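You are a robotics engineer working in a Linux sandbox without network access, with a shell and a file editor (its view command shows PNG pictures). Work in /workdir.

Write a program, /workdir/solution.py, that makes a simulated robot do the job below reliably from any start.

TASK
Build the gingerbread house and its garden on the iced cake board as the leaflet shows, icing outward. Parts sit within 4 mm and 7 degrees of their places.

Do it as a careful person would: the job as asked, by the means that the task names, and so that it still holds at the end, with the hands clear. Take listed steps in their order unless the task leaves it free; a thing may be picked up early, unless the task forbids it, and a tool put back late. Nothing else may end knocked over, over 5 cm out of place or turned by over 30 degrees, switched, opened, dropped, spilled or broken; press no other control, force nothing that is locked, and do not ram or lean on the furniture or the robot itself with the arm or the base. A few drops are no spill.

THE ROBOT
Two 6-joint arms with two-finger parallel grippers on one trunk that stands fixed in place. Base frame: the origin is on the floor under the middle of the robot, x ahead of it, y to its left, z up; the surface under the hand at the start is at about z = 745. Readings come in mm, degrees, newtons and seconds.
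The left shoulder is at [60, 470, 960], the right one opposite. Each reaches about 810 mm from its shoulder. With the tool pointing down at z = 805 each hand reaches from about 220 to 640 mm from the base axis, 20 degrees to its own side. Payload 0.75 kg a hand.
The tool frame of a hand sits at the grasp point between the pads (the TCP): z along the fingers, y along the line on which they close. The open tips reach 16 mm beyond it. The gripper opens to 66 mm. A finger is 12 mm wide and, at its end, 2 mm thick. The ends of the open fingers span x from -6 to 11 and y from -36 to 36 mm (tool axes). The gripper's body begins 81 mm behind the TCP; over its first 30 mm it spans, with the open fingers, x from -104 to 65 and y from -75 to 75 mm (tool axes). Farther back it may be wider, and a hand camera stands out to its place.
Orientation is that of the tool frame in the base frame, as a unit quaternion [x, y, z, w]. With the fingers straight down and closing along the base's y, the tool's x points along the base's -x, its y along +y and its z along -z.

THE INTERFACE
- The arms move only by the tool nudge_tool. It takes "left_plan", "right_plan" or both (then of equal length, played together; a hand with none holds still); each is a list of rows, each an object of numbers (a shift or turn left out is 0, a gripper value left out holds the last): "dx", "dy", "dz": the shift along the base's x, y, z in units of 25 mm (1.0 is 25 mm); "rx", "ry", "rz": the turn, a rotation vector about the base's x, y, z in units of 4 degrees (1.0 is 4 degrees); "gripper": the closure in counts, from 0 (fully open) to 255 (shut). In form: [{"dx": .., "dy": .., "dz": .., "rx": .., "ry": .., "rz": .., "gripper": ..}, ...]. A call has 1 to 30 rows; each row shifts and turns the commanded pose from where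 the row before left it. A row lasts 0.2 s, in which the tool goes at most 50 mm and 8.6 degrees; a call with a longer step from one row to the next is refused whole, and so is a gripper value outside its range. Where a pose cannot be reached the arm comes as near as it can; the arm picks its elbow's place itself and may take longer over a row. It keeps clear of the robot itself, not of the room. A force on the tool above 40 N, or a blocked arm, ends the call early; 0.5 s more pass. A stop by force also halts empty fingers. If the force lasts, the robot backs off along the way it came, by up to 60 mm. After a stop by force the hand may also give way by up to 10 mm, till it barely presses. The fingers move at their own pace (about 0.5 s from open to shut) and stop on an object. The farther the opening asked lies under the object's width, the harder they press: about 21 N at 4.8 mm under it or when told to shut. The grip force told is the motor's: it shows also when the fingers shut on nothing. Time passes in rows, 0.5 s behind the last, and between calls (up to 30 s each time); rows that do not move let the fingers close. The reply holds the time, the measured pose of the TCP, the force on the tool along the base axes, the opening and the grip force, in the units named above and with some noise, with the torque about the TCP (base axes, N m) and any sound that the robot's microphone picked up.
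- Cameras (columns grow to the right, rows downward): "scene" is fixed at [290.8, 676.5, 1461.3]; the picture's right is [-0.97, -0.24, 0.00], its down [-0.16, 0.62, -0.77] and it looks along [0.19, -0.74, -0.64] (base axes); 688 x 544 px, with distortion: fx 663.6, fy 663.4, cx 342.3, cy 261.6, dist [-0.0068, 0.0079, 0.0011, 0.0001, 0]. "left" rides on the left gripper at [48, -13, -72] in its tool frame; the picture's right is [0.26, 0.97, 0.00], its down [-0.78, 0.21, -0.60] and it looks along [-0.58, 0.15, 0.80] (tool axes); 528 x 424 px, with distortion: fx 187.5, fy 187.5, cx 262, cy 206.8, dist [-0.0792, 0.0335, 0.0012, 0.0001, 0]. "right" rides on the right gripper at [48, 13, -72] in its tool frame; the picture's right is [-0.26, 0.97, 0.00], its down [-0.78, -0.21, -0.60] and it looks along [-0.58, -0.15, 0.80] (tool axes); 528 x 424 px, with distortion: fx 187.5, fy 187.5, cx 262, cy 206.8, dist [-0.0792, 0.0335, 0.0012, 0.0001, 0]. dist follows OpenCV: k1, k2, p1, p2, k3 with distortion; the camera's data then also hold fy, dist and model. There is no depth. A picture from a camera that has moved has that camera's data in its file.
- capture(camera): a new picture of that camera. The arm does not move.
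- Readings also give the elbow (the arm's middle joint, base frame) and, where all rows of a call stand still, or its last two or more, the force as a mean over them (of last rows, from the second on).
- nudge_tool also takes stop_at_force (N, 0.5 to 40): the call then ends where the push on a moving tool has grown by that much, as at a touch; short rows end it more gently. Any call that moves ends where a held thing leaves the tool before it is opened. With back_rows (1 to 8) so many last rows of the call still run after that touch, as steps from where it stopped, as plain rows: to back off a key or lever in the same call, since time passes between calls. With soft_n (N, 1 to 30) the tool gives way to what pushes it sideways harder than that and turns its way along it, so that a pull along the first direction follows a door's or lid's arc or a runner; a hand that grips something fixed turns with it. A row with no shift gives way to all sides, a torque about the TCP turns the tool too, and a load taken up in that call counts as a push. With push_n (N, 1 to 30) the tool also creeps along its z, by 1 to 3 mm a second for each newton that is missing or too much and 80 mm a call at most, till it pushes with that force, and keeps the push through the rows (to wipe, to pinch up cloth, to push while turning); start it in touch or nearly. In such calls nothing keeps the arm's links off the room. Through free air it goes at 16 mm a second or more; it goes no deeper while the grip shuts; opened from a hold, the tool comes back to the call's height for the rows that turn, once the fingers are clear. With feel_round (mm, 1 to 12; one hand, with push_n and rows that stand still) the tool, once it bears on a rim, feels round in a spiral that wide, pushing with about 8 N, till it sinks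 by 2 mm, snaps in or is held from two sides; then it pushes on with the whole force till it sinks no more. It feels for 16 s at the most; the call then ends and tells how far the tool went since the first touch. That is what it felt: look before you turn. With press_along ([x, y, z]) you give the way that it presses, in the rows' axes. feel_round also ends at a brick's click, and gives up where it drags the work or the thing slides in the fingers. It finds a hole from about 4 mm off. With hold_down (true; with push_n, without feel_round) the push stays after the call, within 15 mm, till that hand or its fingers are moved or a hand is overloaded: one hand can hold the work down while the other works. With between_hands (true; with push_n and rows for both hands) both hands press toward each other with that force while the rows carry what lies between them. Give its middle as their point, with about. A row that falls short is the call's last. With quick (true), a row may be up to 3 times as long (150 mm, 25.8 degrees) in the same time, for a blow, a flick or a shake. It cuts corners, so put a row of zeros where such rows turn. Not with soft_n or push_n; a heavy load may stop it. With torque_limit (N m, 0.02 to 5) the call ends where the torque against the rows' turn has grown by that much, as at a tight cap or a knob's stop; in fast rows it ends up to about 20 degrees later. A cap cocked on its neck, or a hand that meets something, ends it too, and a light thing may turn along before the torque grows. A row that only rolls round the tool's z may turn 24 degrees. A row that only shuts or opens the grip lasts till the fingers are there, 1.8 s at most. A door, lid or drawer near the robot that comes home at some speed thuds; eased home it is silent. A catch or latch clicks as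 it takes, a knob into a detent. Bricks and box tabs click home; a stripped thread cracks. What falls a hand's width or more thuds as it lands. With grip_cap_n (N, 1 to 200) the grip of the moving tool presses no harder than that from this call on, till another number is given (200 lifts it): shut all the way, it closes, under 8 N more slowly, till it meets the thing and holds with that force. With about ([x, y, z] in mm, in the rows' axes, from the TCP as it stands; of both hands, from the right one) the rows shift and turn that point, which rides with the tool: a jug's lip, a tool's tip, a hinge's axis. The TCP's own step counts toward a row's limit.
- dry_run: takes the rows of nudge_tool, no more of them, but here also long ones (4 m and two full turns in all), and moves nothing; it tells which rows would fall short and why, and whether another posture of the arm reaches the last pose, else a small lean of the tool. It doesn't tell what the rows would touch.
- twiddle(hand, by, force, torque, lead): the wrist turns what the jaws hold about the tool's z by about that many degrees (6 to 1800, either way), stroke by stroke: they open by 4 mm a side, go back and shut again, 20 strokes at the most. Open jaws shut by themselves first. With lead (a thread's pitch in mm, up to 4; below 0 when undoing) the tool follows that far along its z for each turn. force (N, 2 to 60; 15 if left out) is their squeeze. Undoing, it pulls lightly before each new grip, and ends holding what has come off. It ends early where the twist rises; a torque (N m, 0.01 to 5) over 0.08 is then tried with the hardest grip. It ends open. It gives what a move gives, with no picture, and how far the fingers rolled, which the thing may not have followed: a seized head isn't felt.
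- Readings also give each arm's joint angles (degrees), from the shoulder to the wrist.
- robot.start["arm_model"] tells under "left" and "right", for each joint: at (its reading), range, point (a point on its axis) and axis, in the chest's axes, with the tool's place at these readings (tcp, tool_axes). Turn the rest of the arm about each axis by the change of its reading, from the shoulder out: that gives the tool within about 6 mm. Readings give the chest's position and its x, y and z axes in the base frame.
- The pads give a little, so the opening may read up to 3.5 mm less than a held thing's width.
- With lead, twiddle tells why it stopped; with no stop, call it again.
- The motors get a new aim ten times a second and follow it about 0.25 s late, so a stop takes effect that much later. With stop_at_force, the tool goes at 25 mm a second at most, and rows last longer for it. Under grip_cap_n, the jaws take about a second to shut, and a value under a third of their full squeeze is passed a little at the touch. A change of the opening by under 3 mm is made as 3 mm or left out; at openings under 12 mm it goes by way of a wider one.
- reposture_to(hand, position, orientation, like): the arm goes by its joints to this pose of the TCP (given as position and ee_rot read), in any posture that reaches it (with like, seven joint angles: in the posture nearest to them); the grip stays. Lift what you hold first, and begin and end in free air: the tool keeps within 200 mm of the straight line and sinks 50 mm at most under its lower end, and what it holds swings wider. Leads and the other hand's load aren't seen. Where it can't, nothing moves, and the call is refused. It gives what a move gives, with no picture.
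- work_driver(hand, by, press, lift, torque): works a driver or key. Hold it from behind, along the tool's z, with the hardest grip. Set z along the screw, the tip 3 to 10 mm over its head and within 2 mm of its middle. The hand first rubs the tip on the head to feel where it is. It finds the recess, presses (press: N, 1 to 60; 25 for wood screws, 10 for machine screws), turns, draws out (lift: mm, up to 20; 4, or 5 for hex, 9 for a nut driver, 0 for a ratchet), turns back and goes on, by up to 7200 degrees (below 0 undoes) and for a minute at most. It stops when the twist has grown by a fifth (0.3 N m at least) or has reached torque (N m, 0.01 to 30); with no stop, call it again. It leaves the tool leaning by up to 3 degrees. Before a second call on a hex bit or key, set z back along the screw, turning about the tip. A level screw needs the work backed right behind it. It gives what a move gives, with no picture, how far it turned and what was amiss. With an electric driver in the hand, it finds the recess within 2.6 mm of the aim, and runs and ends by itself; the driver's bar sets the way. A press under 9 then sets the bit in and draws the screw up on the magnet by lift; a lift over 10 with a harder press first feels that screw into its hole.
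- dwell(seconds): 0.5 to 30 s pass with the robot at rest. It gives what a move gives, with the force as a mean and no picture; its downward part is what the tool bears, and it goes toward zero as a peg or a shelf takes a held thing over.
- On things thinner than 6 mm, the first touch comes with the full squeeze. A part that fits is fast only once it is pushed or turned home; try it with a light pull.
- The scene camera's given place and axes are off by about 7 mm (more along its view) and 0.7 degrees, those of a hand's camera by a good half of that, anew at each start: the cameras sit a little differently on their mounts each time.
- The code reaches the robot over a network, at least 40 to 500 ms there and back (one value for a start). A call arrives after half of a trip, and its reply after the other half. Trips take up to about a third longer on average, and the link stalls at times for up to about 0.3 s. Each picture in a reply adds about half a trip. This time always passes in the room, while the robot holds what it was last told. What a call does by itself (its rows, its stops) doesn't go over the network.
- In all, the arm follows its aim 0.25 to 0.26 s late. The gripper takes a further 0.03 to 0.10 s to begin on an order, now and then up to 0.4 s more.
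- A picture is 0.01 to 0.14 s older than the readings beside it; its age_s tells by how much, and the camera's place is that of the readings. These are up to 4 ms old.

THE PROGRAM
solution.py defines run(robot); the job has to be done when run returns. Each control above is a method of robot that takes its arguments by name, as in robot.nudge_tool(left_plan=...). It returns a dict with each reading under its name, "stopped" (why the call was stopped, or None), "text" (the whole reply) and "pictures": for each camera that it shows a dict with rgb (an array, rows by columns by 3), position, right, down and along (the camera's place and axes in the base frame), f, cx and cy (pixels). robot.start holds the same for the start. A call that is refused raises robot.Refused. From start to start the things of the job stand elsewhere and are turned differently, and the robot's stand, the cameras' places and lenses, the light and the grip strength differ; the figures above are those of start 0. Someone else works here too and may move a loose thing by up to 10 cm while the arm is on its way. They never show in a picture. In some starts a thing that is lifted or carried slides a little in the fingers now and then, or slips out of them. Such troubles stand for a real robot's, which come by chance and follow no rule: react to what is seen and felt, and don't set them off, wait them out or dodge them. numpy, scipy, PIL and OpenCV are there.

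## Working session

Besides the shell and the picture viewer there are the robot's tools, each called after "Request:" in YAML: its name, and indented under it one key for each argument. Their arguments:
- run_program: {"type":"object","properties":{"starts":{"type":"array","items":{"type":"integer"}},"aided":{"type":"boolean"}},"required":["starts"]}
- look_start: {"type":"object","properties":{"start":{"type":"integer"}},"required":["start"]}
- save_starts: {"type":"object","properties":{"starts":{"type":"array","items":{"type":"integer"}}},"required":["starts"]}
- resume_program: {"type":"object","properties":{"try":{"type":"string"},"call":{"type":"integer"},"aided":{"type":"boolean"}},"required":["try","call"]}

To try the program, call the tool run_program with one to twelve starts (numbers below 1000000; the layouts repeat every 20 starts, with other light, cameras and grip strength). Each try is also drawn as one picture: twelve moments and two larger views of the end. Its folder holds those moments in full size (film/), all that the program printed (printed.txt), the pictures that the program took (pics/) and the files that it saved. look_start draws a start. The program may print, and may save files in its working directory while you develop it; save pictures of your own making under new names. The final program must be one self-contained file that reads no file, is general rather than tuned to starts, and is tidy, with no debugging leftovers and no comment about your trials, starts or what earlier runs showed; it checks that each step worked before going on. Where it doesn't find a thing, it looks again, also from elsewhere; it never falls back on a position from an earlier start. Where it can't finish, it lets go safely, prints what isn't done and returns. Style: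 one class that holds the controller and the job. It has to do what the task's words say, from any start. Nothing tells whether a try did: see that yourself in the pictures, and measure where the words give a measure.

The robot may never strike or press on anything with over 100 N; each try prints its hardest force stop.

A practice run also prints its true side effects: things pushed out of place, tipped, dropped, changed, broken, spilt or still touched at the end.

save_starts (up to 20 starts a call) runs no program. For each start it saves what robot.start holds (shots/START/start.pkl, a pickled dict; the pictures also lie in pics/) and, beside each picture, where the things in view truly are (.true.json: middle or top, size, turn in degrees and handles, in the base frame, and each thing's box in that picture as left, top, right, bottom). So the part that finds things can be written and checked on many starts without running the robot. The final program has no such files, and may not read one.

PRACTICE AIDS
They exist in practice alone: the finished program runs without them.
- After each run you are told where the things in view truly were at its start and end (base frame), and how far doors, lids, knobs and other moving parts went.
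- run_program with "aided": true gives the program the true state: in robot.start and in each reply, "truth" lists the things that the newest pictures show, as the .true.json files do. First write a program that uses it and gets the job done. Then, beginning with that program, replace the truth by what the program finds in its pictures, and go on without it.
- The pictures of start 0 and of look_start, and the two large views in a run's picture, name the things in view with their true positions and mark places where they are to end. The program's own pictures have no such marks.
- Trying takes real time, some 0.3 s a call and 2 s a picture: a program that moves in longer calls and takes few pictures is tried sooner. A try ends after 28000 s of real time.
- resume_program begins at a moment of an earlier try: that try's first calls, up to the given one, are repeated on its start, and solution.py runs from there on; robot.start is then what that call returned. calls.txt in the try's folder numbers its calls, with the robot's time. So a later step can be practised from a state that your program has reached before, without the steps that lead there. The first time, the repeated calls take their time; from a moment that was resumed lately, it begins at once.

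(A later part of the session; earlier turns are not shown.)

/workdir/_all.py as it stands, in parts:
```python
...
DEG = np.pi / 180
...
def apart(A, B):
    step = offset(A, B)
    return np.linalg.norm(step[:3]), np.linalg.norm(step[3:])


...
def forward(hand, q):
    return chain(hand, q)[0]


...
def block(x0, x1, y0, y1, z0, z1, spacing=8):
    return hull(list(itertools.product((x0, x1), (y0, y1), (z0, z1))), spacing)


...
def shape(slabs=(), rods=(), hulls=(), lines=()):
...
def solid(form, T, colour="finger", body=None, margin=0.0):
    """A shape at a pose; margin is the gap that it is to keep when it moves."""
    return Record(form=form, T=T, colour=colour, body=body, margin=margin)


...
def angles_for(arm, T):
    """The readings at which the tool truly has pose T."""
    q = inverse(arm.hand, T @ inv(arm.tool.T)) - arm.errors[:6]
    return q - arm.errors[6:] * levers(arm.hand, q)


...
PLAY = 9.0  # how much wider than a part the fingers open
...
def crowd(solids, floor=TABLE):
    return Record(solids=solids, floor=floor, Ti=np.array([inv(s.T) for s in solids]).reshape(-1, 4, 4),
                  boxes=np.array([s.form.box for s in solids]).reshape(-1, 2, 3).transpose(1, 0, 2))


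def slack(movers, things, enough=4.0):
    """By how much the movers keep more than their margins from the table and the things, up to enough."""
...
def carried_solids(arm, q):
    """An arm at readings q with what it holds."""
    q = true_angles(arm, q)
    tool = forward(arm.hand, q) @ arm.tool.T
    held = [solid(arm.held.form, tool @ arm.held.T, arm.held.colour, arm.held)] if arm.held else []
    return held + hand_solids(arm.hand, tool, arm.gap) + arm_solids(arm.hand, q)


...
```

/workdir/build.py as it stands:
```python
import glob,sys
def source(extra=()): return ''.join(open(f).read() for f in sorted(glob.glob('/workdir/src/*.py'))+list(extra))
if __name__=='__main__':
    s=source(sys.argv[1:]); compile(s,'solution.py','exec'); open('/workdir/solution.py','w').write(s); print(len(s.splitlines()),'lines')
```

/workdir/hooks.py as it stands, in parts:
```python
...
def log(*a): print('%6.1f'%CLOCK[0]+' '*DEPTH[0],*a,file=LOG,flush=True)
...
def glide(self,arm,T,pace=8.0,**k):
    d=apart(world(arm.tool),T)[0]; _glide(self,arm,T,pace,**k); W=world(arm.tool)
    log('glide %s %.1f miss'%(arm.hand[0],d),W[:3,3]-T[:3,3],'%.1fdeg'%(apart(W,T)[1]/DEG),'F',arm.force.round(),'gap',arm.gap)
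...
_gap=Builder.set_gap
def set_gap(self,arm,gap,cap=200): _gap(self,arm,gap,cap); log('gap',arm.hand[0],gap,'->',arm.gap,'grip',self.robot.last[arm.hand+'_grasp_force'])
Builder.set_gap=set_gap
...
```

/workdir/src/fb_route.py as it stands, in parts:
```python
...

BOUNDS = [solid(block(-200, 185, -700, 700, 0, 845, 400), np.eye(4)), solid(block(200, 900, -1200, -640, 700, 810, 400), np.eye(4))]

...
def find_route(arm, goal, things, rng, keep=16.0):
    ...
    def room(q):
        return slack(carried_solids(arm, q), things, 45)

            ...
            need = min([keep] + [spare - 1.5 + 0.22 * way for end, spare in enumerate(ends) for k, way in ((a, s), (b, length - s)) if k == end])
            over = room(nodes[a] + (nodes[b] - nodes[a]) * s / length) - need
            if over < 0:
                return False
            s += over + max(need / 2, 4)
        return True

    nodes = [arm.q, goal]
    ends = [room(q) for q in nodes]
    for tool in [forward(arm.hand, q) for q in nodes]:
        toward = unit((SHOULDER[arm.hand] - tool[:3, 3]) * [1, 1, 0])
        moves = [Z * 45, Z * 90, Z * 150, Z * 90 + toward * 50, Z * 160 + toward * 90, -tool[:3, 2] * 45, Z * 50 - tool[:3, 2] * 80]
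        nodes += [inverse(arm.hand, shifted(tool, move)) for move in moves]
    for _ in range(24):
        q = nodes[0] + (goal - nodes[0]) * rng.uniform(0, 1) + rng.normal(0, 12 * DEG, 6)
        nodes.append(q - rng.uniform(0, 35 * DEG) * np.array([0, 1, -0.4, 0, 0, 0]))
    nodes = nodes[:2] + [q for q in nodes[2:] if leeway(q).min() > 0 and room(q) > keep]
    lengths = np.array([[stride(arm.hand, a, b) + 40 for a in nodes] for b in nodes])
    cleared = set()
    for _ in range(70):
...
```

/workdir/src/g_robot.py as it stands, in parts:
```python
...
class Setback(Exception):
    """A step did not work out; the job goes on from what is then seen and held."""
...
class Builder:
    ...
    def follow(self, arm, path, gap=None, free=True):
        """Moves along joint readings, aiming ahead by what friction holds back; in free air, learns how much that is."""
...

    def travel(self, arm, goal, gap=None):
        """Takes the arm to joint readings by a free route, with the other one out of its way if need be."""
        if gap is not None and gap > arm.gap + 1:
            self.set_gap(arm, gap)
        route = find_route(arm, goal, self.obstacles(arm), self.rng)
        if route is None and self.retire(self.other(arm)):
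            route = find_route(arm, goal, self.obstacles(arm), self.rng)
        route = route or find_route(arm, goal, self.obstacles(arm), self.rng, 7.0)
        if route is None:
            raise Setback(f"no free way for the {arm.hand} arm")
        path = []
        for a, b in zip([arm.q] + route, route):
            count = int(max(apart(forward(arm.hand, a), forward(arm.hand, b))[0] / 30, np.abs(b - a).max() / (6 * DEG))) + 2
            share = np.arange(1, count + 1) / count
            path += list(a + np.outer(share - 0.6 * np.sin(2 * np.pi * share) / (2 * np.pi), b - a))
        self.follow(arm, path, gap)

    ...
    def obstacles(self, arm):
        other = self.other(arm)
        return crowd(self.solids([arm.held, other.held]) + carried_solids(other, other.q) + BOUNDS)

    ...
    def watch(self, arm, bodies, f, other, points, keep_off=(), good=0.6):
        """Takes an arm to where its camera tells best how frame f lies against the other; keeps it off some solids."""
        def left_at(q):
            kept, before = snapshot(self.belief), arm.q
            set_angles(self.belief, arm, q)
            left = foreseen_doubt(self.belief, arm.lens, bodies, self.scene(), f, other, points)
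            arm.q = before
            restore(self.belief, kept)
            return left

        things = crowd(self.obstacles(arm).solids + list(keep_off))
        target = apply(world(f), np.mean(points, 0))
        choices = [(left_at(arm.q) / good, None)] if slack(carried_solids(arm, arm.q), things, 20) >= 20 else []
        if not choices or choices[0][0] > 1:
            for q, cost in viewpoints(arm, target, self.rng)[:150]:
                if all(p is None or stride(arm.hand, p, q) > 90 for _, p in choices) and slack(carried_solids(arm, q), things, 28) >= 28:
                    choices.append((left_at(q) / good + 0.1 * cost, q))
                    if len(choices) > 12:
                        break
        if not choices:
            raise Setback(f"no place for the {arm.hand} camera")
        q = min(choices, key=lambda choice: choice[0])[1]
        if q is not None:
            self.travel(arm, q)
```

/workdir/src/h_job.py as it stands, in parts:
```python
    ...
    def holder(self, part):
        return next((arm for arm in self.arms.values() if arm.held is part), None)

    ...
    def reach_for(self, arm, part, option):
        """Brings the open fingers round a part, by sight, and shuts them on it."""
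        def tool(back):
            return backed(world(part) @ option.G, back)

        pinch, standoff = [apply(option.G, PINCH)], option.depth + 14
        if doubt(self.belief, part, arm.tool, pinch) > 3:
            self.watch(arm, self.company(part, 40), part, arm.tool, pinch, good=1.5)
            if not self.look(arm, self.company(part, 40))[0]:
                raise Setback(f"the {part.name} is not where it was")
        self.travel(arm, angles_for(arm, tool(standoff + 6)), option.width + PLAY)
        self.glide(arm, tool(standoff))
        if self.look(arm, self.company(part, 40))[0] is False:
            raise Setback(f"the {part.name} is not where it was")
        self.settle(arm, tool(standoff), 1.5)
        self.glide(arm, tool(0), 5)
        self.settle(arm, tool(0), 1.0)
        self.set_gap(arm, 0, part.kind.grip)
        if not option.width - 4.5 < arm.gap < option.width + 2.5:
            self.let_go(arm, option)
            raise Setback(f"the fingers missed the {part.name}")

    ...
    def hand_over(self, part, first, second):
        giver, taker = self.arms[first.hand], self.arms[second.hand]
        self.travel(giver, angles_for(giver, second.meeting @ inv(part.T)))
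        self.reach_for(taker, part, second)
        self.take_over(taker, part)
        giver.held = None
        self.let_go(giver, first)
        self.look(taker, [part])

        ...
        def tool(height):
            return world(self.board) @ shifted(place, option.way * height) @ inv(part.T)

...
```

```bash
cd /workdir && python - <<'E'
s=open('/workdir/src/fb_route.py').read()
s=s.replace('''BOUNDS = [solid(block(-200, 185, -700, 700, 0, 845, 400), np.eye(4)), solid(block(200, 900, -1200, -640, 700, 810, 400), np.eye(4))]''','''# The robot's stand, and the end of the table that belongs to other work.
BOUNDS = [solid(shape(hulls=[block(*box, 400)]), np.eye(4)) for box in ((-200, 185, -700, 700, 0, 845), (200, 900, -1200, -640, 700, 810))]''')
open('/workdir/src/fb_route.py','w').write(s)
E
python build.py hooks.py boot.py exp.py; export OMP_NUM_THREADS=1; python fake.py 9; grep -v glide /tmp/fake/log.txt | cut -c1-150 | tail -50
```

```text
1704 lines
no free way for the right arm
otter, [part] + base, part, self.board, kind.keys, way_in)
    ~~~~~~~~~~^^^^^^^^^^^^^^^^^^^^^^^^^^^^^^^^^^^^^^^^^^^^^^^^^^^^^^^^^^^^^
  File "/workdir/solution.py", line 1625, in g
    try: return f(self,*a,**k)
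                ~^^^^^^^^^^^^^
  File "/workdir/solution.py", line 1473, in watch
    self.travel(arm, q)
    ~~~~~~~~~~~^^^^^^^^
  File "/workdir/solution.py", line 1625, in g
    try: return f(self,*a,**k)
                ~^^^^^^^^^^^^^
  File "/workdir/solution.py", line 1379, in travel
    raise Setback(f"no free way for the {arm.hand} arm")
Setback: no free way for the right arm

cpu 16.026216144
  51.9   V11 r board 62/62 0.0
  51.9      off place [ 0. -0. -3.] [-0. -0. -0.] doubt 1.0
  53.0   gap l 16.0 -> 16.077500000000008 grip 0
  55.9   V12 l wall 40/40 0.0; board 196/196 0.0
  55.9      off place [ 0. -0. -3.] [-0. -0. -0.] doubt 2.0
  55.9   V13 r board 62/62 0.0
  55.9      off place [ 0. -0. -3.] [-0. -0. -0.] doubt 2.0
  55.9 #35 install wall [46. 32.  0.]
  55.9  #35 plan wall [46. 32.  0.]
  55.9   PLAN l@[-0.  0. 38.] tilt 22 depth 30 l@[-0.  0. 38.] tilt 22 depth 30 cost 0.9
  55.9  #35 pick wall left
  55.9   #35 travel left  16
  61.7   V14 l wall 38/38 0.0; panel rac 93/93 0.0
  66.1   gap l 0 -> 7.077500000000008 grip 0
  69.0   V15 l wall 74/74 0.0
  69.0  #42 put wall left
  69.0   #42 travel left 
  82.1   #45 watch right [wall,board,wall] wall board  [?,?,?]
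  82.1    #45 travel right 
  86.0   V16 l wall 74/74 0.0; board 161/161 0.0; wall 33/33 0.0
  86.0      off place [ 0. -0. 19.] [0. 0. 0.] doubt 0.9
  86.0   V17 r wall 60/60 0.0; board 202/202 0.0; wall 58/58 0.0
  86.0      off place [ 0. -0. 19.] [0. 0. 0.] doubt 0.7
  87.9   V18 l wall 74/74 0.0; board 134/134 0.0; wall 27/27 0.0
  87.9      off place [ 0. -0. 11.] [0. 0. 0.] doubt 0.6
  87.9   V19 r wall 57/57 0.0; board 192/192 0.0; wall 58/58 0.0
  87.9      off place [ 0. -0. 11.] [0. 0. 0.] doubt 0.6
  93.6   V20 l wall 50/50 0.0; board 109/109 0.0; wall 12/12 0.0
  93.6      off place [ 0. -0. -3.] [0. 0. 0.] doubt 1.2
  93.6   V21 r wall 36/36 0.0; board 194/194 0.0; wall 39/39 0.0
  93.6      off place [ 0. -0. -3.] [0. 0. 0.] doubt 0.9
  94.7   gap l 16.0 -> 16.077500000000008 grip 0
  97.8   V22 l wall 36/36 0.0; board 193/193 0.0; wall 47/47 0.0
  97.8      off place [ 0. -0. -3.] [0. 0. 0.] doubt 1.8
  97.8   V23 r wall 43/43 0.0; board 194/194 0.0; wall 39/39 0.0
  97.8      off place [ 0. -0. -3.] [0. 0. 0.] doubt 1.0
  97.8 #60 install door gable [  0.  -12.5   0. ]
  97.8  #60 plan door gable [  0.  -12.5   0. ]
  97.8   PLAN l@[ 0.  0. 63.] tilt 29 depth 55 l@[ 0.  0. 63.] tilt 29 depth 55 cost 1.5
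  97.8  #60 pick door gable left
  97.8   #60 travel left  16
 109.7   V24 l door gabl 42/42 0.0
 115.1   gap l 0 -> 7.077500000000008 grip 0
 118.0   V25 l door gabl 84/84 0.0
 118.0  #68 put door gable left
 118.0   #68 travel left 
 134.8   #72 watch right [door gable,board,wall] door gable board  [?,?,?]
 134.8    #72 travel right 
 134.8     #72 retire left
 134.8 SETBACK no free way for the right arm
```

```bash
cd /workdir && cat > /tmp/dbg.py <<'E'
_fr=find_route
def find_route(arm,goal,things,rng,keep=16.):
    t=time.process_time(); r=_fr(arm,goal,things,rng,keep)
    log('route',arm.hand,keep,'%.1fs'%(time.process_time()-t),'ends',[round(slack(carried_solids(arm,q),things,45),1) for q in (arm.q,goal)],(arm.q/DEG).round(),None if r is None else [(q/DEG).round() for q in r]); return r
E
python build.py hooks.py boot.py exp.py /tmp/dbg.py; export OMP_NUM_THREADS=1; python fake.py 9 >/dev/null; grep route /tmp/fake/log.txt | sed 's/array//g;s/\.,/ /g;s/  */ /g' | cut -c1-260
```

```text
1708 lines
 0.0 route left 7.0 0.4s ends [45, 45] [-60. 14. 72. -0. 95. -60.] [([-12 -28 112 0 85 -60.])]
 0.0 route left 16.0 0.3s ends [45, 45] [-60. 14. 72. -0. 95. -60.] [([-12 -28 112 0 85 -60.])]
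 3.9 route right 7.0 0.3s ends [45, 45] [50. 4. 79. 0. 97. 50.] [([ 12 -28 112 0 85 50.])]
 3.9 route right 16.0 0.4s ends [45, 45] [50. 4. 79. 0. 97. 50.] [([ 12 -28 112 0 85 50.])]
 7.2 route left 16.0 0.4s ends [45, 45] [-12. -28. 112. 0. 85. -60.] [([-39 34 78 -43 51 -47.])]
 11.9 route left 16.0 0.5s ends [45, 45] [-39. 34. 78. -43. 51. -47.] [([-35 27 78 -3 85 -50.])]
 15.4 route right 16.0 0.4s ends [45, 45] [ 12. -28. 112. 0. 85. 50.] [([59 27 89 -0 45 47.])]
 20.3 route right 16.0 0.4s ends [45, 45] [59. 27. 89. -0. 45. 47.] [([ 42 33 83 -20 57 95.])]
 24.2 route left 16.0 0.4s ends [45, np.float64(20.6)] [-35. 27. 78. -3. 85. -50.] [([ -35 10 120 3 51 -122.])]
 37.7 route left 16.0 0.4s ends [np.float64(16.0), np.float64(22.6)] [ -35. 12. 121. 3. 49. -122.] [([ -38 15 107 -14 70 -113.]), ([ -54 48 56 2 78 -147.])]
 55.9 route left 16.0 0.3s ends [np.float64(17.2), np.float64(16.4)] [ -54. 48. 55. 2. 79. -147.] [([ -43 23 94 17 78 -134.]), ([ -41 26 99 18 70 -135.])]
 69.0 route left 16.0 0.4s ends [np.float64(16.0), np.float64(22.6)] [ -39. 25. 102. 19. 66. -134.] [([-56 18 99 24 72 -60.]), ([-40 43 61 -18 62 54.]), ([-42 49 58 -18 59 54.])]
 82.1 route right 16.0 0.4s ends [45, np.float64(28.9)] [ 42. 33. 83. -20. 57. 95.] [([ 76 31 99 -62 56 157.])]
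 97.8 route left 16.0 0.5s ends [np.float64(14.1), np.float64(15.6)] [-40. 45. 63. -19. 58. 56.] [([-16 19 84 -19 63 41.]), ([ -8 18 105 -34 60 -75.])]
 118.0 route left 16.0 0.3s ends [np.float64(16.0), np.float64(-21.4)] [-13. 22. 106. -37. 54. -76.] [([-13 10 92 -30 75 -91.]), ([-62 47 51 27 71 110.])]
 134.8 route right 16.0 0.3s ends [np.float64(-18.6), np.float64(34.7)] [ 76. 31. 99. -62. 56. 157.] None
 134.8 route left 7.0 0.7s ends [np.float64(-22.6), 45] [-62. 47. 52. 28. 69. 109.] None
 134.8 route right 7.0 0.3s ends [np.float64(-18.6), np.float64(34.7)] [ 76. 31. 99. -62. 56. 157.] None
```

```bash
cd /workdir && python - <<'E'
s=open('/workdir/src/g_robot.py').read()
a=s.index('    def travel('); b=s.index('    def set_gap(')
s=s[:a]+'''    def travel(self, arm, goal, gap=None, make_way=True):
        """Takes the arm to joint readings by a free route; the other one makes way if it has to and may."""
        other = self.other(arm)
        if make_way and slack(carried_solids(arm, goal), crowd(carried_solids(other, other.q), -np.inf), 35) < 35:
            self.retire(other)
        if gap is not None and gap > arm.gap + 1:
            self.set_gap(arm, gap)
        route = find_route(arm, goal, self.obstacles(arm), self.rng)
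        if route is None and make_way:
            self.retire(other)
        for keep in (16, 7):
            route = route or find_route(arm, goal, self.obstacles(arm), self.rng, keep)
        if route is None:
            raise Setback(f"no free way for the {arm.hand} arm")
        path = []
        for a, b in zip([arm.q] + route, route):
            shift, turn = apart(forward(arm.hand, a), forward(arm.hand, b))
            count = int(max(shift / 32, max(turn, np.abs(b - a).max()) / (6 * DEG))) + 2
            share = np.arange(1, count + 1) / count
            path += list(a + np.outer(share - 0.35 * np.sin(2 * np.pi * share) / (2 * np.pi), b - a))
        self.follow(arm, path, gap)

    def retire(self, arm):
        """Draws an arm back to its own side."""
        home = DEG * np.array([-20 if arm.hand == "left" else 20, -24, 112, 0, 80, np.clip(arm.q[5] / DEG, -120, 120)])
        if np.abs(arm.q - home)[:5].max() > 5 * DEG:
            self.travel(arm, home, make_way=False)

'''+s[b:]
s=s.replace('''        if q is not None:
            self.travel(arm, q)
''','''        if q is not None:
            self.travel(arm, q, make_way=False)
''')
open('/workdir/src/g_robot.py','w').write(s)
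s=open('/workdir/src/fb_route.py').read()
s=s.replace('''    ends = [room(q) for q in nodes]
''','''    ends = [room(q) for q in nodes]
    if ends[1] < -1:
        return None
''')
open('/workdir/src/fb_route.py','w').write(s)
s=open('/workdir/src/h_job.py').read()
s=s.replace("option.width + PLAY)\n        self.glide(arm, tool(standoff))","option.width + PLAY, self.holder(part) is None)\n        self.glide(arm, tool(standoff))")
s=s.replace('''        self.travel(giver, angles_for(giver, second.meeting''','''        self.travel(giver, angles_for(giver, second.meeting''')
open('/workdir/src/h_job.py','w').write(s)
E
python build.py hooks.py boot.py exp.py; export OMP_NUM_THREADS=1; for s in 9 0 3 14; do python fake.py $s; grep -E "PLAN|SETB" /tmp/fake/log.txt| cut -c1-200; tail -1 /tmp/fake/log.txt; done
```

```text
1708 lines
cpu 27.818396474
  21.2   PLAN l@[ 1.  0. 33.] tilt 3 depth 30 l@[ 1.  0. 33.] tilt 3 depth 30 cost 0.7
  51.9   PLAN l@[ 1.  0. 42.] tilt 14 depth 25 l@[ 1.  0. 42.] tilt 14 depth 25 cost 1.1
  98.7   PLAN l@[-3.  0. 57.] tilt 29 depth 55 l@[-3.  0. 57.] tilt 29 depth 55 cost 1.5
 150.3   PLAN l@[ 2.  0. 99.] tilt 3 depth 25 l@[ 2.  0. 99.] tilt 3 depth 25 cost 1.4
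 191.7   PLAN l@[-1.  0. 77.] tilt 39 depth 45 l@[-1.  0. 77.] tilt 57 depth 45 cost 2.6
 238.2   PLAN l@[ 1.  0. 72.] tilt 7 depth 35 r@[-57.   0.  62.] tilt 71 depth 15 cost 5.7
 308.8      off place [-0. -1. -0.] [ 0.  0. -0.] doubt 0.7
cpu 19.069761877
  22.4   PLAN l@[ 1.  0. 35.] tilt 21 depth 35 l@[ 1.  0. 35.] tilt 21 depth 35 cost 0.9
  58.8   PLAN l@[25.  0. 36.] tilt 23 depth 25 r@[-5.  0. 32.] tilt 48 depth 40 cost 3.8
 137.6   PLAN l@[-13.   0.  78.] tilt 51 depth 35 l@[-13.   0.  78.] tilt 51 depth 35 cost 2.6
 196.8      off place [-0. -0. -3.] [0. 0. 0.] doubt 1.0
no grasp brings the lollipop to its place
cpu 25.397452011
  22.6   PLAN r@[-1.  0. 25.] tilt 15 depth 30 r@[-1.  0. 25.] tilt 15 depth 30 cost 0.7
  61.9   PLAN r@[14.  0. 28.] tilt 18 depth 30 r@[14.  0. 28.] tilt 18 depth 30 cost 2.1
 112.6   PLAN r@[-0. -0. -0.] tilt 9 depth 16 r@[-0. -0. -0.] tilt 71 depth 16 cost 0.8
 166.4 SETBACK no grasp brings the lollipop to its place
 166.4   PLAN r@[ 0. -0. 12.] tilt 2 depth 16 r@[ 0. -0. 12.] tilt 2 depth 16 cost 0.1
 207.9   PLAN r@[-0. -0. 12.] tilt 7 depth 16 r@[-0. -0. 12.] tilt 7 depth 16 cost 0.2
 247.0      off place [0. 0. 2.] [-0. -0.  0.] doubt 1.7
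[ 470.2 -151.2  758. ] [ 1. -0. -0.]
cpu 7.764819317
  42.6 glide r 84.9 miss [0. 0. 0.] 0.0deg F [0 0 0] gap 57.0
```

Request:
run_program:
  starts: [9,0,3,14]
  aided: true

```text
start 9: the program ran to its end; ended at 293 s after 148 calls; force stops 0; side effects: gh window broken; picture: runs/007_start9/film.png
truly, at the start (base frame, mm): iced cake board middle [431.0, -3.0, 756.0], turned 2.0 degrees; gingerbread wall middle [339.0, 282.0, 782.0], turned -95.0 degrees; door gable middle [443.0, 272.0, 817.0], turned -95.0 degrees; gingerbread roof panel middle [546.0, 262.0, 803.0], turned -95.0 degrees; gingerbread wall middle [391.0, 277.0, 782.0], turned -95.0 degrees; window gable middle [495.0, 267.0, 817.0], turned -95.0 degrees; gingerbread roof panel middle [598.0, 257.0, 803.0], turned -95.0 degrees; green tree cookie middle [447.0, -259.0, 788.0], turned -95.0 degrees; white tree cookie middle [547.0, -268.0, 796.0], turned -95.0 degrees; green tree cookie middle [497.0, -263.0, 788.0], turned -95.0 degrees; white tree cookie middle [597.0, -272.0, 796.0], turned -95.0 degrees; peppermint stick middle [486.0, -352.0, 768.0], turned -91.0 degrees; lollipop middle [551.0, -175.0, 753.0], turned -134.0 degrees; lollipop middle [337.0, -477.0, 753.0], turned -152.0 degrees; red gumdrop middle [409.0, -164.0, 756.0], turned 53.0 degrees; yellow gumdrop middle [300.0, -279.0, 756.0], turned -28.0 degrees
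truly, at the end (base frame, mm): iced cake board middle [431.0, -4.0, 756.0], turned 1.0 degrees; gingerbread wall middle [379.0, 27.0, 788.0], turned -89.0 degrees; door gable middle [413.0, -20.0, 837.0], turned -3.0 degrees; gingerbread roof panel middle [546.0, 262.0, 803.0], turned -95.0 degrees; gingerbread wall middle [471.0, 29.0, 788.0], turned 92.0 degrees; window gable middle [425.0, 72.0, 841.0], turned -178.0 degrees; gingerbread roof panel middle [598.0, 257.0, 803.0], turned -95.0 degrees; green tree cookie middle [447.0, -259.0, 788.0], turned -95.0 degrees; white tree cookie middle [547.0, -268.0, 796.0], turned -95.0 degrees; green tree cookie middle [497.0, -263.0, 788.0], turned -95.0 degrees; white tree cookie middle [597.0, -272.0, 796.0], turned -95.0 degrees; peppermint stick middle [486.0, -352.0, 768.0], turned -91.0 degrees; lollipop middle [551.0, -175.0, 753.0], turned -134.0 degrees; lollipop middle [337.0, -477.0, 753.0], turned -152.0 degrees; red gumdrop middle [409.0, -164.0, 756.0], turned 53.0 degrees; yellow gumdrop middle [300.0, -279.0, 756.0], turned -28.0 degrees
no free way for the left arm
no free way for the left arm
cpu 38.139929508

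start 0: the program ran to its end; ended at 275 s after 131 calls; force stops 0; side effects: none; picture: runs/007_start0/film.png
truly, at the start (base frame, mm): iced cake board middle [506.0, -51.0, 756.0], turned -4.0 degrees; gingerbread wall middle [429.0, 231.0, 782.0], turned -78.0 degrees; door gable middle [531.0, 252.0, 817.0], turned -78.0 degrees; gingerbread roof panel middle [632.0, 274.0, 803.0], turned -78.0 degrees; gingerbread wall middle [480.0, 242.0, 782.0], turned -78.0 degrees; window gable middle [582.0, 263.0, 817.0], turned -78.0 degrees; gingerbread roof panel middle [683.0, 285.0, 803.0], turned -78.0 degrees; green tree cookie middle [485.0, -318.0, 788.0], turned -80.0 degrees; white tree cookie middle [584.0, -300.0, 796.0], turned -80.0 degrees; green tree cookie middle [534.0, -309.0, 788.0], turned -80.0 degrees; white tree cookie middle [633.0, -292.0, 796.0], turned -80.0 degrees; peppermint stick middle [564.0, -395.0, 768.0], turned -90.0 degrees; lollipop middle [364.0, -512.0, 753.0], turned -170.0 degrees; lollipop middle [420.0, -574.0, 753.0], turned 172.0 degrees; red gumdrop middle [350.0, -268.0, 756.0], turned 36.0 degrees; yellow gumdrop middle [314.0, -418.0, 756.0], turned 123.0 degrees
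truly, at the end (base frame, mm): iced cake board middle [506.0, -51.0, 756.0], turned -4.0 degrees; gingerbread wall middle [462.0, -17.0, 788.0], turned -93.0 degrees; door gable middle [503.0, -63.0, 827.0], turned -4.0 degrees; gingerbread roof panel middle [632.0, 274.0, 803.0], turned -78.0 degrees; gingerbread wall middle [553.0, -24.0, 792.0], turned 86.0 degrees; window gable middle [582.0, 263.0, 817.0], turned -78.0 degrees; gingerbread roof panel middle [683.0, 285.0, 803.0], turned -78.0 degrees; green tree cookie middle [485.0, -318.0, 788.0], turned -80.0 degrees; white tree cookie middle [584.0, -300.0, 796.0], turned -80.0 degrees; green tree cookie middle [534.0, -309.0, 788.0], turned -80.0 degrees; white tree cookie middle [633.0, -292.0, 796.0], turned -80.0 degrees; peppermint stick middle [564.0, -395.0, 768.0], turned -90.0 degrees; lollipop middle [364.0, -512.0, 753.0], turned -170.0 degrees; lollipop middle [420.0, -574.0, 753.0], turned 172.0 degrees; red gumdrop middle [350.0, -268.0, 756.0], turned 36.0 degrees; yellow gumdrop middle [314.0, -418.0, 756.0], turned 123.0 degrees
cpu 29.802346974

start 3: the program ran to its end; ended at 320 s after 152 calls; force stops 0; side effects: none; picture: runs/007_start3/film.png
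truly, at the start (base frame, mm): iced cake board middle [488.0, -112.0, 756.0], turned -90.0 degrees; gingerbread wall middle [303.0, 237.0, 782.0], turned -98.0 degrees; door gable middle [405.0, 222.0, 817.0], turned -98.0 degrees; gingerbread roof panel middle [508.0, 207.0, 803.0], turned -98.0 degrees; gingerbread wall middle [354.0, 230.0, 782.0], turned -98.0 degrees; window gable middle [457.0, 215.0, 817.0], turned -98.0 degrees; gingerbread roof panel middle [560.0, 200.0, 803.0], turned -98.0 degrees; green tree cookie middle [397.0, -371.0, 788.0], turned -84.0 degrees; white tree cookie middle [497.0, -361.0, 796.0], turned -84.0 degrees; green tree cookie middle [447.0, -366.0, 788.0], turned -84.0 degrees; white tree cookie middle [546.0, -356.0, 796.0], turned -84.0 degrees; peppermint stick middle [514.0, -445.0, 768.0], turned -90.0 degrees; lollipop middle [692.0, -272.0, 753.0], turned 169.0 degrees; lollipop middle [393.0, -575.0, 753.0], turned 11.0 degrees; red gumdrop middle [308.0, -324.0, 756.0], turned -87.0 degrees; yellow gumdrop middle [298.0, -439.0, 756.0], turned -49.0 degrees
truly, at the end (base frame, mm): iced cake board middle [489.0, -112.0, 756.0], turned -90.0 degrees; gingerbread wall middle [303.0, 237.0, 782.0], turned -98.0 degrees; door gable middle [405.0, 222.0, 817.0], turned -98.0 degrees; gingerbread roof panel middle [508.0, 207.0, 803.0], turned -98.0 degrees; gingerbread wall middle [354.0, 230.0, 782.0], turned -98.0 degrees; window gable middle [457.0, 215.0, 817.0], turned -98.0 degrees; gingerbread roof panel middle [560.0, 200.0, 803.0], turned -98.0 degrees; green tree cookie middle [467.0, -227.0, 794.0], turned -90.0 degrees; white tree cookie middle [467.0, -226.0, 802.0], turned 176.0 degrees; green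 tree cookie middle [447.0, -366.0, 788.0], turned -84.0 degrees; white tree cookie middle [547.0, -356.0, 796.0], turned -84.0 degrees; peppermint stick middle [514.0, -445.0, 768.0], turned -90.0 degrees; lollipop middle [692.0, -272.0, 753.0], turned 169.0 degrees; lollipop middle [442.0, -71.0, 780.0], turned 119.0 degrees; red gumdrop middle [399.0, -308.0, 756.0], turned -86.0 degrees; yellow gumdrop middle [404.0, -112.0, 770.0], turned 76.0 degrees
no grasp brings the lollipop to its place
the fingers missed the red gumdrop
cpu 37.539882572

start 14: the program ran to its end; ended at 62 s after 25 calls; force stops 0; side effects: none; picture: runs/007_start14/film.png
truly, at the start (base frame, mm): iced cake board middle [582.0, -45.0, 756.0], turned 88.0 degrees; gingerbread wall middle [362.0, 271.0, 782.0], turned -70.0 degrees; door gable middle [460.0, 306.0, 817.0], turned -70.0 degrees; gingerbread roof panel middle [558.0, 342.0, 803.0], turned -70.0 degrees; gingerbread wall middle [411.0, 289.0, 782.0], turned -70.0 degrees; window gable middle [509.0, 324.0, 817.0], turned -70.0 degrees; gingerbread roof panel middle [607.0, 360.0, 803.0], turned -70.0 degrees; green tree cookie middle [437.0, -259.0, 788.0], turned -93.0 degrees; white tree cookie middle [537.0, -264.0, 796.0], turned -93.0 degrees; green tree cookie middle [487.0, -261.0, 788.0], turned -93.0 degrees; white tree cookie middle [586.0, -266.0, 796.0], turned -93.0 degrees; peppermint stick middle [580.0, -350.0, 768.0], turned -91.0 degrees; lollipop middle [338.0, -202.0, 753.0], turned -159.0 degrees; lollipop middle [340.0, -468.0, 753.0], turned -4.0 degrees; red gumdrop middle [678.0, -254.0, 756.0], turned 13.0 degrees; yellow gumdrop middle [435.0, -110.0, 756.0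], turned 98.0 degrees
truly, at the end (base frame, mm): iced cake board middle [608.0, -33.0, 756.0], turned 95.0 degrees; gingerbread wall middle [362.0, 271.0, 782.0], turned -70.0 degrees; door gable middle [460.0, 306.0, 817.0], turned -70.0 degrees; gingerbread roof panel middle [558.0, 342.0, 803.0], turned -70.0 degrees; gingerbread wall middle [411.0, 289.0, 782.0], turned -70.0 degrees; window gable middle [509.0, 324.0, 817.0], turned -70.0 degrees; gingerbread roof panel middle [607.0, 360.0, 803.0], turned -70.0 degrees; green tree cookie middle [437.0, -259.0, 788.0], turned -93.0 degrees; white tree cookie middle [537.0, -264.0, 796.0], turned -93.0 degrees; green tree cookie middle [487.0, -261.0, 788.0], turned -93.0 degrees; white tree cookie middle [586.0, -266.0, 796.0], turned -93.0 degrees; peppermint stick middle [580.0, -350.0, 768.0], turned -91.0 degrees; lollipop middle [338.0, -202.0, 753.0], turned -159.0 degrees; lollipop middle [340.0, -468.0, 753.0], turned -4.0 degrees; red gumdrop middle [678.0, -254.0, 756.0], turned 13.0 degrees; yellow gumdrop middle [435.0, -110.0, 756.0], turned 98.0 degrees
[ 471.2 -151.3  758.9] [ 1. -0. -0.]
cpu 10.689437646
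```

View /workdir/runs/007_start9/film.png

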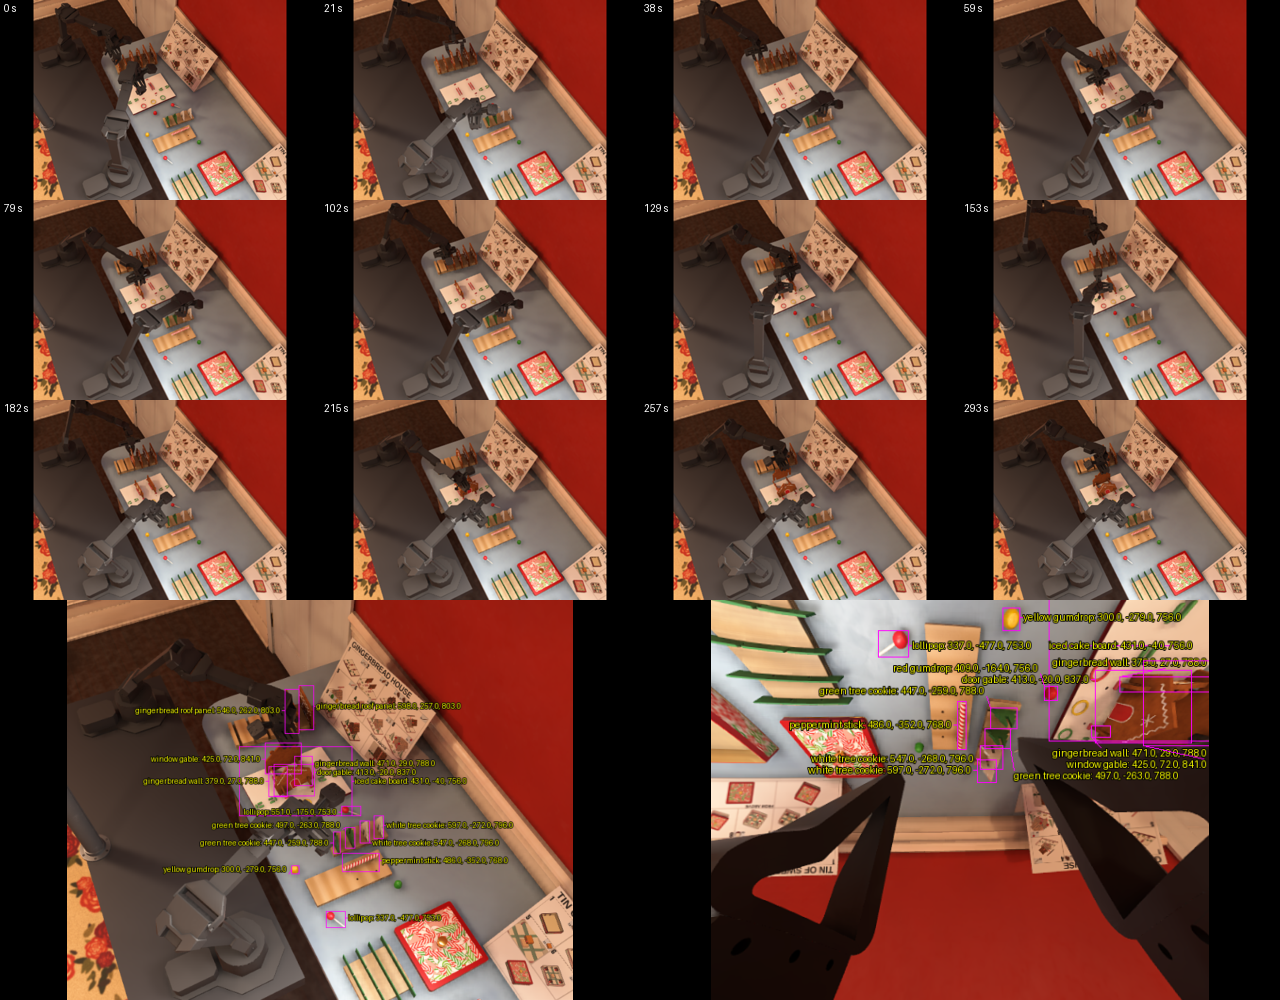

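```bash
cd /workdir && cut -c1-170 runs/007_start9/log.txt | sed 's/  */ /g' | sed -n 1,175p
```

```text
 0.0 #0 retire left
 0.0 #0 travel left 
 5.2 #2 retire right
 5.2 #2 travel right 
 9.4 #4 travel left 
 15.5 V0 l board 555/569 4.5
 15.5 #6 travel left 
 21.4 V1 l panel rac 52/53 2.0; wall 40/45 1.8; wall 50/53 2.1; door gabl 62/68 2.0; window ga 66/73 2.5; roof 32/42 1.9
 21.4 #8 travel right 
 27.5 V2 r board 489/513 11.9
 27.5 #10 travel right 
 32.9 V3 r tree rack 115/115 6.6; green tre 25/29 6.3; green tre 20/26 6.3; white tre 26/32 6.7; white tre 29/36 6.9
 32.9 #12 install wall [-46. 32. 0.]
 32.9 #12 plan wall [-46. 32. 0.]
 32.9 PLAN l@[ 1. 0. 33.] tilt 4 depth 30 l@[ 1. 0. 33.] tilt 3 depth 30 cost 0.7
 32.9 #12 pick wall left
 32.9 #12 travel left 16 True
 39.9 glide l 7.4 miss [0.2 0.8 0.8] 0.2deg F [ 2. -1. 0.] gap 15.6
 39.9 V4 l wall 74/77 3.1; panel rac 142/143 3.0
 41.8 glide l 3.9 miss [-0.2 -0.6 1.1] 0.2deg F [-2. 1. 0.] gap 15.6
 45.2 glide l 45.1 miss [ 0.9 0.9 -0.2] 0.2deg F [ 3. -2. -1.] gap 15.6
 46.8 glide l 1.2 miss [-0.4 -0.3 -0.8] 0.2deg F [ 7. -6. -3.] gap 15.6
 48.4 glide l 1.0 miss [-0.2 0.9 0.5] 0.2deg F [ 3. -2. -2.] gap 15.6
 50.0 glide l 1.0 miss [-0.3 0.2 -0.6] 0.3deg F [ 4. -2. -1.] gap 15.6
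 51.1 gap l 0 -> 5.4 grip 33.2
 54.0 glide l 34.0 miss [-0.1 -1. -0.7] 0.2deg F [ 1. -1. -1.] gap 5.1
 54.0 V5 l wall 119/128 0.5
 54.0 #23 put wall left
 54.0 #23 travel left 
 61.2 glide l 11.0 miss [-0.2 0.4 -5.7] 0.5deg F [ 6. -7. -4.] gap 5.1
 61.2 #25 watch right [wall,board] wall board [?,?,?]
 61.2 V6 l wall 120/130 0.1; board 273/392 1.7
 61.2 off place [-0.7 0.2 14.7] [-0.1 0.2 -0.2] doubt 0.8
 61.2 V7 r board 232/239 3.2
 61.2 off place [-0.7 0.2 14.7] [-0.1 0.3 -0.2] doubt 0.8
 63.7 glide l 3.7 miss [-0.1 0.1 0.4] 0.2deg F [-7. 8. -3.] gap 5.1
 63.7 V8 l wall 119/130 0.0; board 308/389 0.1
 63.7 off place [-0.2 0.8 11.4] [-0.1 -0.2 -0.2] doubt 0.6
 63.7 V9 r board 229/235 0.2
 63.7 off place [-0.2 0.8 11.4] [-0.1 -0.2 -0.2] doubt 0.6
 65.9 glide l 1.7 miss [ 0.5 -0.2 1.3] 0.3deg F [ 11. -14. -1.] gap 5.1
 67.5 glide l 1.4 miss [-0.5 0.5 1.2] 0.2deg F [ 2. -5. -3.] gap 5.1
 69.1 glide l 1.4 miss [ 0.8 -0.9 1.9] 0.4deg F [-3. 5. -2.] gap 5.1
 70.7 glide l 2.2 miss [ 1.2 -1.2 2.6] 0.4deg F [-6. 9. -1.] gap 5.1
 73.0 glide l 12.7 miss [-0.1 -0. -0.9] 0.1deg F [-5. 7. -2.] gap 5.1
 74.5 glide l 2.1 miss [ 0.1 -0.2 2. ] 0.1deg F [-4. 6. 8.] gap 5.1
 74.5 V10 l wall 99/110 0.3; board 287/396 0.2
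 74.5 off place [-0.1 0.7 -1.1] [-0.5 0. -0.2] doubt 1.1
 74.5 V11 r board 231/240 0.1
 74.5 off place [-0.1 0.7 -1.1] [-0.5 0. -0.2] doubt 1.1
 76.1 gap l 16.0 -> 15.0 grip 0.1
 79.1 glide l 46.0 miss [ 0.6 -1.8 2.5] 0.6deg F [ 9. -14. 1.] gap 15.0
 79.1 V12 l wall 80/89 0.5; board 315/391 0.2
 79.1 off place [ 0.1 0.7 -0.8] [-0.8 0.4 -0.2] doubt 1.7
 79.1 V13 r board 233/241 0.1
 79.1 off place [ 0. 0.7 -0.9] [-0.8 0.4 -0.2] doubt 1.7
 79.1 #42 install wall [46. 32. 0.]
 79.1 #42 plan wall [46. 32. 0.]
 79.1 PLAN l@[ 1. 0. 42.] tilt 14 depth 25 l@[ 1. 0. 42.] tilt 14 depth 25 cost 1.1
 79.1 #42 pick wall left
 79.1 #42 travel left 16 True
 91.8 glide l 4.8 miss [-0.2 1.1 -0.7] 0.2deg F [-2. 3. -4.] gap 15.0
 91.8 V14 l wall 86/92 1.4; panel rac 118/136 1.3
 95.0 glide l 38.6 miss [-0.7 -1.3 -1.3] 0.1deg F [-6. 5. -2.] gap 15.0
 96.6 glide l 1.9 miss [1.1 0.3 0.6] 0.2deg F [ 4. -3. -1.] gap 15.0
 98.2 glide l 1.3 miss [-0.2 0.4 -0.1] 0.0deg F [-5. 4. -2.] gap 15.0
 99.4 gap l 0 -> 4.8 grip 32.8
 102.2 glide l 34.0 miss [ 1. -1.2 0.2] 0.4deg F [ 4. -3. -0.] gap 4.8
 102.2 V15 l wall 71/127 0.8
 102.2 #52 put wall left
 102.2 #52 travel left 
 116.0 glide l 10.4 miss [-2.6 1.3 -3.2] 0.6deg F [-8. 9. -4.] gap 4.8
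 116.0 #55 watch right [wall,board,wall] wall board [?,?,?]
 116.0 #55 travel right 
 122.1 V16 l wall 108/125 0.1; board 406/437 0.5; wall 105/110 0.7
 122.1 off place [ 0.5 1.8 18.5] [ 0.3 -0.1 -0.3] doubt 1.3
 122.1 V17 r wall 63/69 2.9; board 380/413 3.9; wall 62/79 3.7
 122.1 off place [ 0.9 1.7 18.8] [ 0.3 -0.3 -0.3] doubt 0.8
 124.5 glide l 8.0 miss [-1.1 -1.8 1.1] 0.2deg F [-10. 9. -3.] gap 4.8
 126.1 glide l 2.4 miss [ 0.2 -1. 0.6] 0.3deg F [-7. 5. -3.] gap 4.8
 127.7 glide l 1.2 miss [-0.4 1.1 1.3] 0.3deg F [-2. 2. -1.] gap 4.8
 129.3 glide l 1.8 miss [ 0.6 -1.7 2.9] 0.4deg F [-4. 4. -2.] gap 4.8
 129.3 V18 l wall 105/126 0.0; board 396/425 0.2; wall 108/115 0.2
 129.3 off place [-2.2 -1.6 14.4] [-0. 0.6 -0.2] doubt 0.8
 129.3 V19 r wall 72/75 0.1; board 371/397 0.2; wall 63/82 0.1
 129.3 off place [-2. -1.6 14.6] [-0.1 0.4 -0.2] doubt 0.7
 131.5 glide l 5.0 miss [ 1. -2. 4.5] 0.5deg F [-4. 5. 0.] gap 4.8
 133.1 glide l 5.0 miss [-1. -0.5 -4. ] 0.4deg F [ 4. -4. -4.] gap 4.8
 134.7 glide l 4.2 miss [ 0.4 -1.1 4.6] 0.6deg F [ 9. -9. -0.] gap 4.8
 136.3 glide l 4.7 miss [-1.6 0.2 -0.2] 0.2deg F [ 13. -13. -1.] gap 4.8
 138.7 glide l 10.0 miss [ 0.6 -1. 3.2] 0.2deg F [ 12. -12. -2.] gap 4.8
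 140.5 glide l 6.4 miss [ 0.4 -0.9 2.6] 0.3deg F [-8. 9. 7.] gap 4.8
 140.5 V20 l wall 91/109 0.2; board 333/372 0.3; wall 118/125 0.3
 140.5 off place [-0.7 -0.6 -0.1] [ 0.8 0.4 -0.3] doubt 1.4
 140.5 V21 r wall 49/50 0.8; board 386/404 0.3; wall 65/83 0.3
 140.5 off place [-0.6 -0.6 -0.8] [ 0.6 0.1 -0.4] doubt 1.0
 142.1 gap l 16.0 -> 15.6 grip 0.1
 144.9 glide l 41.0 miss [-0.9 1.1 1.3] 0.3deg F [-9. 10. -2.] gap 15.6
 144.9 V22 l wall 81/104 0.3; board 379/404 0.4; wall 95/100 0.3
 144.9 off place [-0.3 -0.3 -1.1] [ 0.9 -0.6 -0. ] doubt 1.3
 144.9 V23 r wall 57/61 0.3; board 379/389 0.0; wall 64/84 0.0
 144.9 off place [-0.4 -0.3 -0.9] [ 0.8 -0.2 -0. ] doubt 0.7
 144.9 #76 install door gable [ 0. -12.5 0. ]
 144.9 #76 plan door gable [ 0. -12.5 0. ]
 144.9 PLAN l@[-3. 0. 57.] tilt 29 depth 55 l@[-3. 0. 57.] tilt 29 depth 55 cost 1.5
 144.9 #76 pick door gable left
 144.9 #76 travel left 16 True
 159.1 glide l 4.9 miss [ 1.6 -0.3 0.5] 0.5deg F [-2. 0. -1.] gap 15.6
 159.1 V24 l door gabl 78/91 1.0
 160.8 glide l 2.3 miss [-0.8 -0.7 -1.5] 0.1deg F [ 2. -0. -1.] gap 15.6
 162.4 glide l 1.8 miss [ 0.1 -1. -0.2] 0.3deg F [-1. -1. -2.] gap 15.6
 166.6 glide l 68.3 miss [0.2 0.8 1.4] 0.1deg F [-1. -0. -1.] gap 15.6
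 168.2 glide l 1.7 miss [0.4 0.3 1. ] 0.2deg F [-3. 0. -2.] gap 15.6
 169.8 glide l 1.1 miss [ 1.6 -0.1 0.7] 0.5deg F [-2. 0. -0.] gap 15.6
 171.4 glide l 1.7 miss [-1.4 -0.7 -1.8] 0.7deg F [-1. 0. -2.] gap 15.6
 173.0 glide l 2.4 miss [ 0.3 0.5 -2. ] 0.2deg F [-0. -0. -2.] gap 15.6
 174.2 gap l 0 -> 4.8 grip 33.1
 177.1 glide l 34.0 miss [ 0.4 0.1 -2. ] 0.2deg F [ 1. -1. -4.] gap 4.4
 177.1 V25 l door gabl 90/154 0.7
 177.1 #90 put door gable left
 177.1 #90 travel left 
 177.1 #90 retire right
 177.1 #90 travel right 
 192.5 glide l 9.4 miss [-0.5 0.8 -0.3] 0.3deg F [ 6. -10. -1.] gap 4.4
 192.5 #94 watch right [door gable,board,wall] door gable board [?,?,?]
 192.5 V26 l door gabl 77/141 0.1; board 233/244 1.8; wall 45/93! 1.6; wall 52/65 1.9
 192.5 off place [ 0.9 1. 70.7] [ 0.3 -0.3 0.3] doubt 0.6
 192.5 V27 r door gabl 37/44 3.6; board 218/219 3.7; wall 40/43 3.6
 192.5 off place [ 0.8 1.1 70.7] [ 0.3 -0.2 0.3] doubt 0.5
 195.4 glide l 8.7 miss [-0.8 -0.9 2.1] 0.4deg F [ 8. -15. 1.] gap 4.4
 197.0 glide l 2.4 miss [-1.1 0.7 -0.1] 0.4deg F [-1. 2. -4.] gap 4.4
 198.6 glide l 1.3 miss [ 0. -0.1 0.3] 0.2deg F [-4. 12. -4.] gap 4.4
 198.6 V28 l door gabl 76/135 0.0; board 240/256 0.3; wall 58/131! 0.3; wall 52/60 0.2
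 198.6 off place [ 0.5 -0.4 62.3] [ 0.1 -0.2 -0.1] doubt 0.5
 198.6 V29 r door gabl 39/45 0.3; board 222/224 0.3; wall 40/43 0.3
 198.6 off place [ 0.3 -0.3 62.3] [ 0.1 -0.2 -0.1] doubt 0.5
 200.9 glide l 1.3 miss [-1.3 -1.6 0.5] 0.6deg F [ 8. -14. 0.] gap 4.4
 202.6 glide l 2.1 miss [-1.6 0.3 -0.1] 0.3deg F [-5. 12. -4.] gap 4.4
 204.2 glide l 1.6 miss [-0.6 -2.7 -0.7] 0.2deg F [ 4. -4. -2.] gap 4.4
 205.9 glide l 2.8 miss [-0.5 1.6 -3.5] 0.3deg F [ 1. -1. -4.] gap 4.4
 211.4 glide l 57.6 miss [ 2. -7.3 25.9] 2.4deg F [ 3. -11. 13.] gap 4.4
 214.9 glide l 29.9 miss [ 2.2 -9.1 28.6] 2.9deg F [-8. 6. 22.] gap 4.4
 214.9 V30 l door gabl 62/106 2.1; board 249/277 0.6; wall 15/165! 0.6; wall 10/47! 0.6
 214.9 off place [ 4.4 -11.4 27.4] [-1.3 -2.7 -0.3] doubt 1.1
 214.9 V31 r door gabl 29/37 0.2; board 204/205 0.3; wall 2/18! 0.3
 214.9 off place [ 4.2 -11.4 27.4] [-1.3 -2.6 -0.3] doubt 0.8
 217.7 gap l 16.0 -> 15.6 grip 0.1
 221.6 glide l 71.0 miss [-2.6 -1.4 -3.7] 0.7deg F [-4. 10. -2.] gap 15.6
 221.6 V32 l door gabl 31/88! 0.5; board 265/292 0.6; wall 13/145! 0.6; wall 3/28! 0.6
 221.6 off place [ 4.2 -11.5 27.3] [-1.3 -2.6 -0.3] doubt 2.3
 221.6 V33 r door gabl 19/44! 0.1; board 186/204 0.1; wall 10/38! 0.1
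 221.6 off place [ 4.1 -11.4 27.3] [-1.3 -2.6 -0.2] doubt 2.3
 221.6 #113 install window gable [ 0. 76.5 0. ]
 221.6 #113 plan window gable [ 0. 76.5 0. ]
 221.6 PLAN l@[-2. 0. 76.] tilt 2 depth 45 l@[-2. 0. 76.] tilt 2 depth 45 cost 1.4
 221.6 #113 pick window gable left
 221.6 #113 travel left 16 True
 235.3 glide l 3.7 miss [2.1 0.4 1.2] 0.6deg F [ 7. -3. -0.] gap 15.6
 235.3 V34 l window ga 60/68 1.8
 237.1 glide l 3.0 miss [-0.6 0.3 -0.2] 0.4deg F [ 5. -2. -0.] gap 15.6
 240.9 glide l 58.8 miss [-2.4 -1.5 -1.6] 0.3deg F [ 1. -1. -2.] gap 15.6
 242.5 glide l 3.2 miss [-1. 1.1 -1.1] 0.3deg F [ 1. -1. -2.] gap 15.6
 244.1 glide l 1.8 miss [-1.3 0.2 -1. ] 0.2deg F [ 0. 0. -2.] gap 15.6
 245.7 glide l 1.7 miss [-1.2 0.1 -0.5] 0.3deg F [-6. 3. -3.] gap 15.6
 247.3 glide l 1.4 miss [ 0.4 -1.3 -1.4] 0.2deg F [ 0. -1. -3.] gap 15.6
 248.5 gap l 0 -> 4.8 grip 32.8
 251.3 glide l 34.0 miss [ 0.2 -0.3 2. ] 0.3deg F [ 0. -0. -2.] gap 4.4
 251.3 V35 l window ga 97/147 0.5
 251.3 #126 put window gable left
 251.3 #126 travel left 
 258.8 glide l 6.8 miss [-0.3 0.1 4.4] 0.4deg F [-7. 8. -4.] gap 4.4
 258.8 #128 watch right [window gable,board,wall] window gable board [?,?,?]
 258.8 V36 l window ga 72/129 0.1; board 165/181 1.7; wall 8/24! 1.6; wall 10/53! 1.7; door gabl 15/121! 1.5
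 258.8 off place [ 0.6 0.2 76. ] [ 0.5 -0.1 -0. ] doubt 0.7
 258.8 V37 r window ga 11/16 0.6; board 192/208 0.2; wall 11/37! 0.2; door gabl 21/47! 0.2
```

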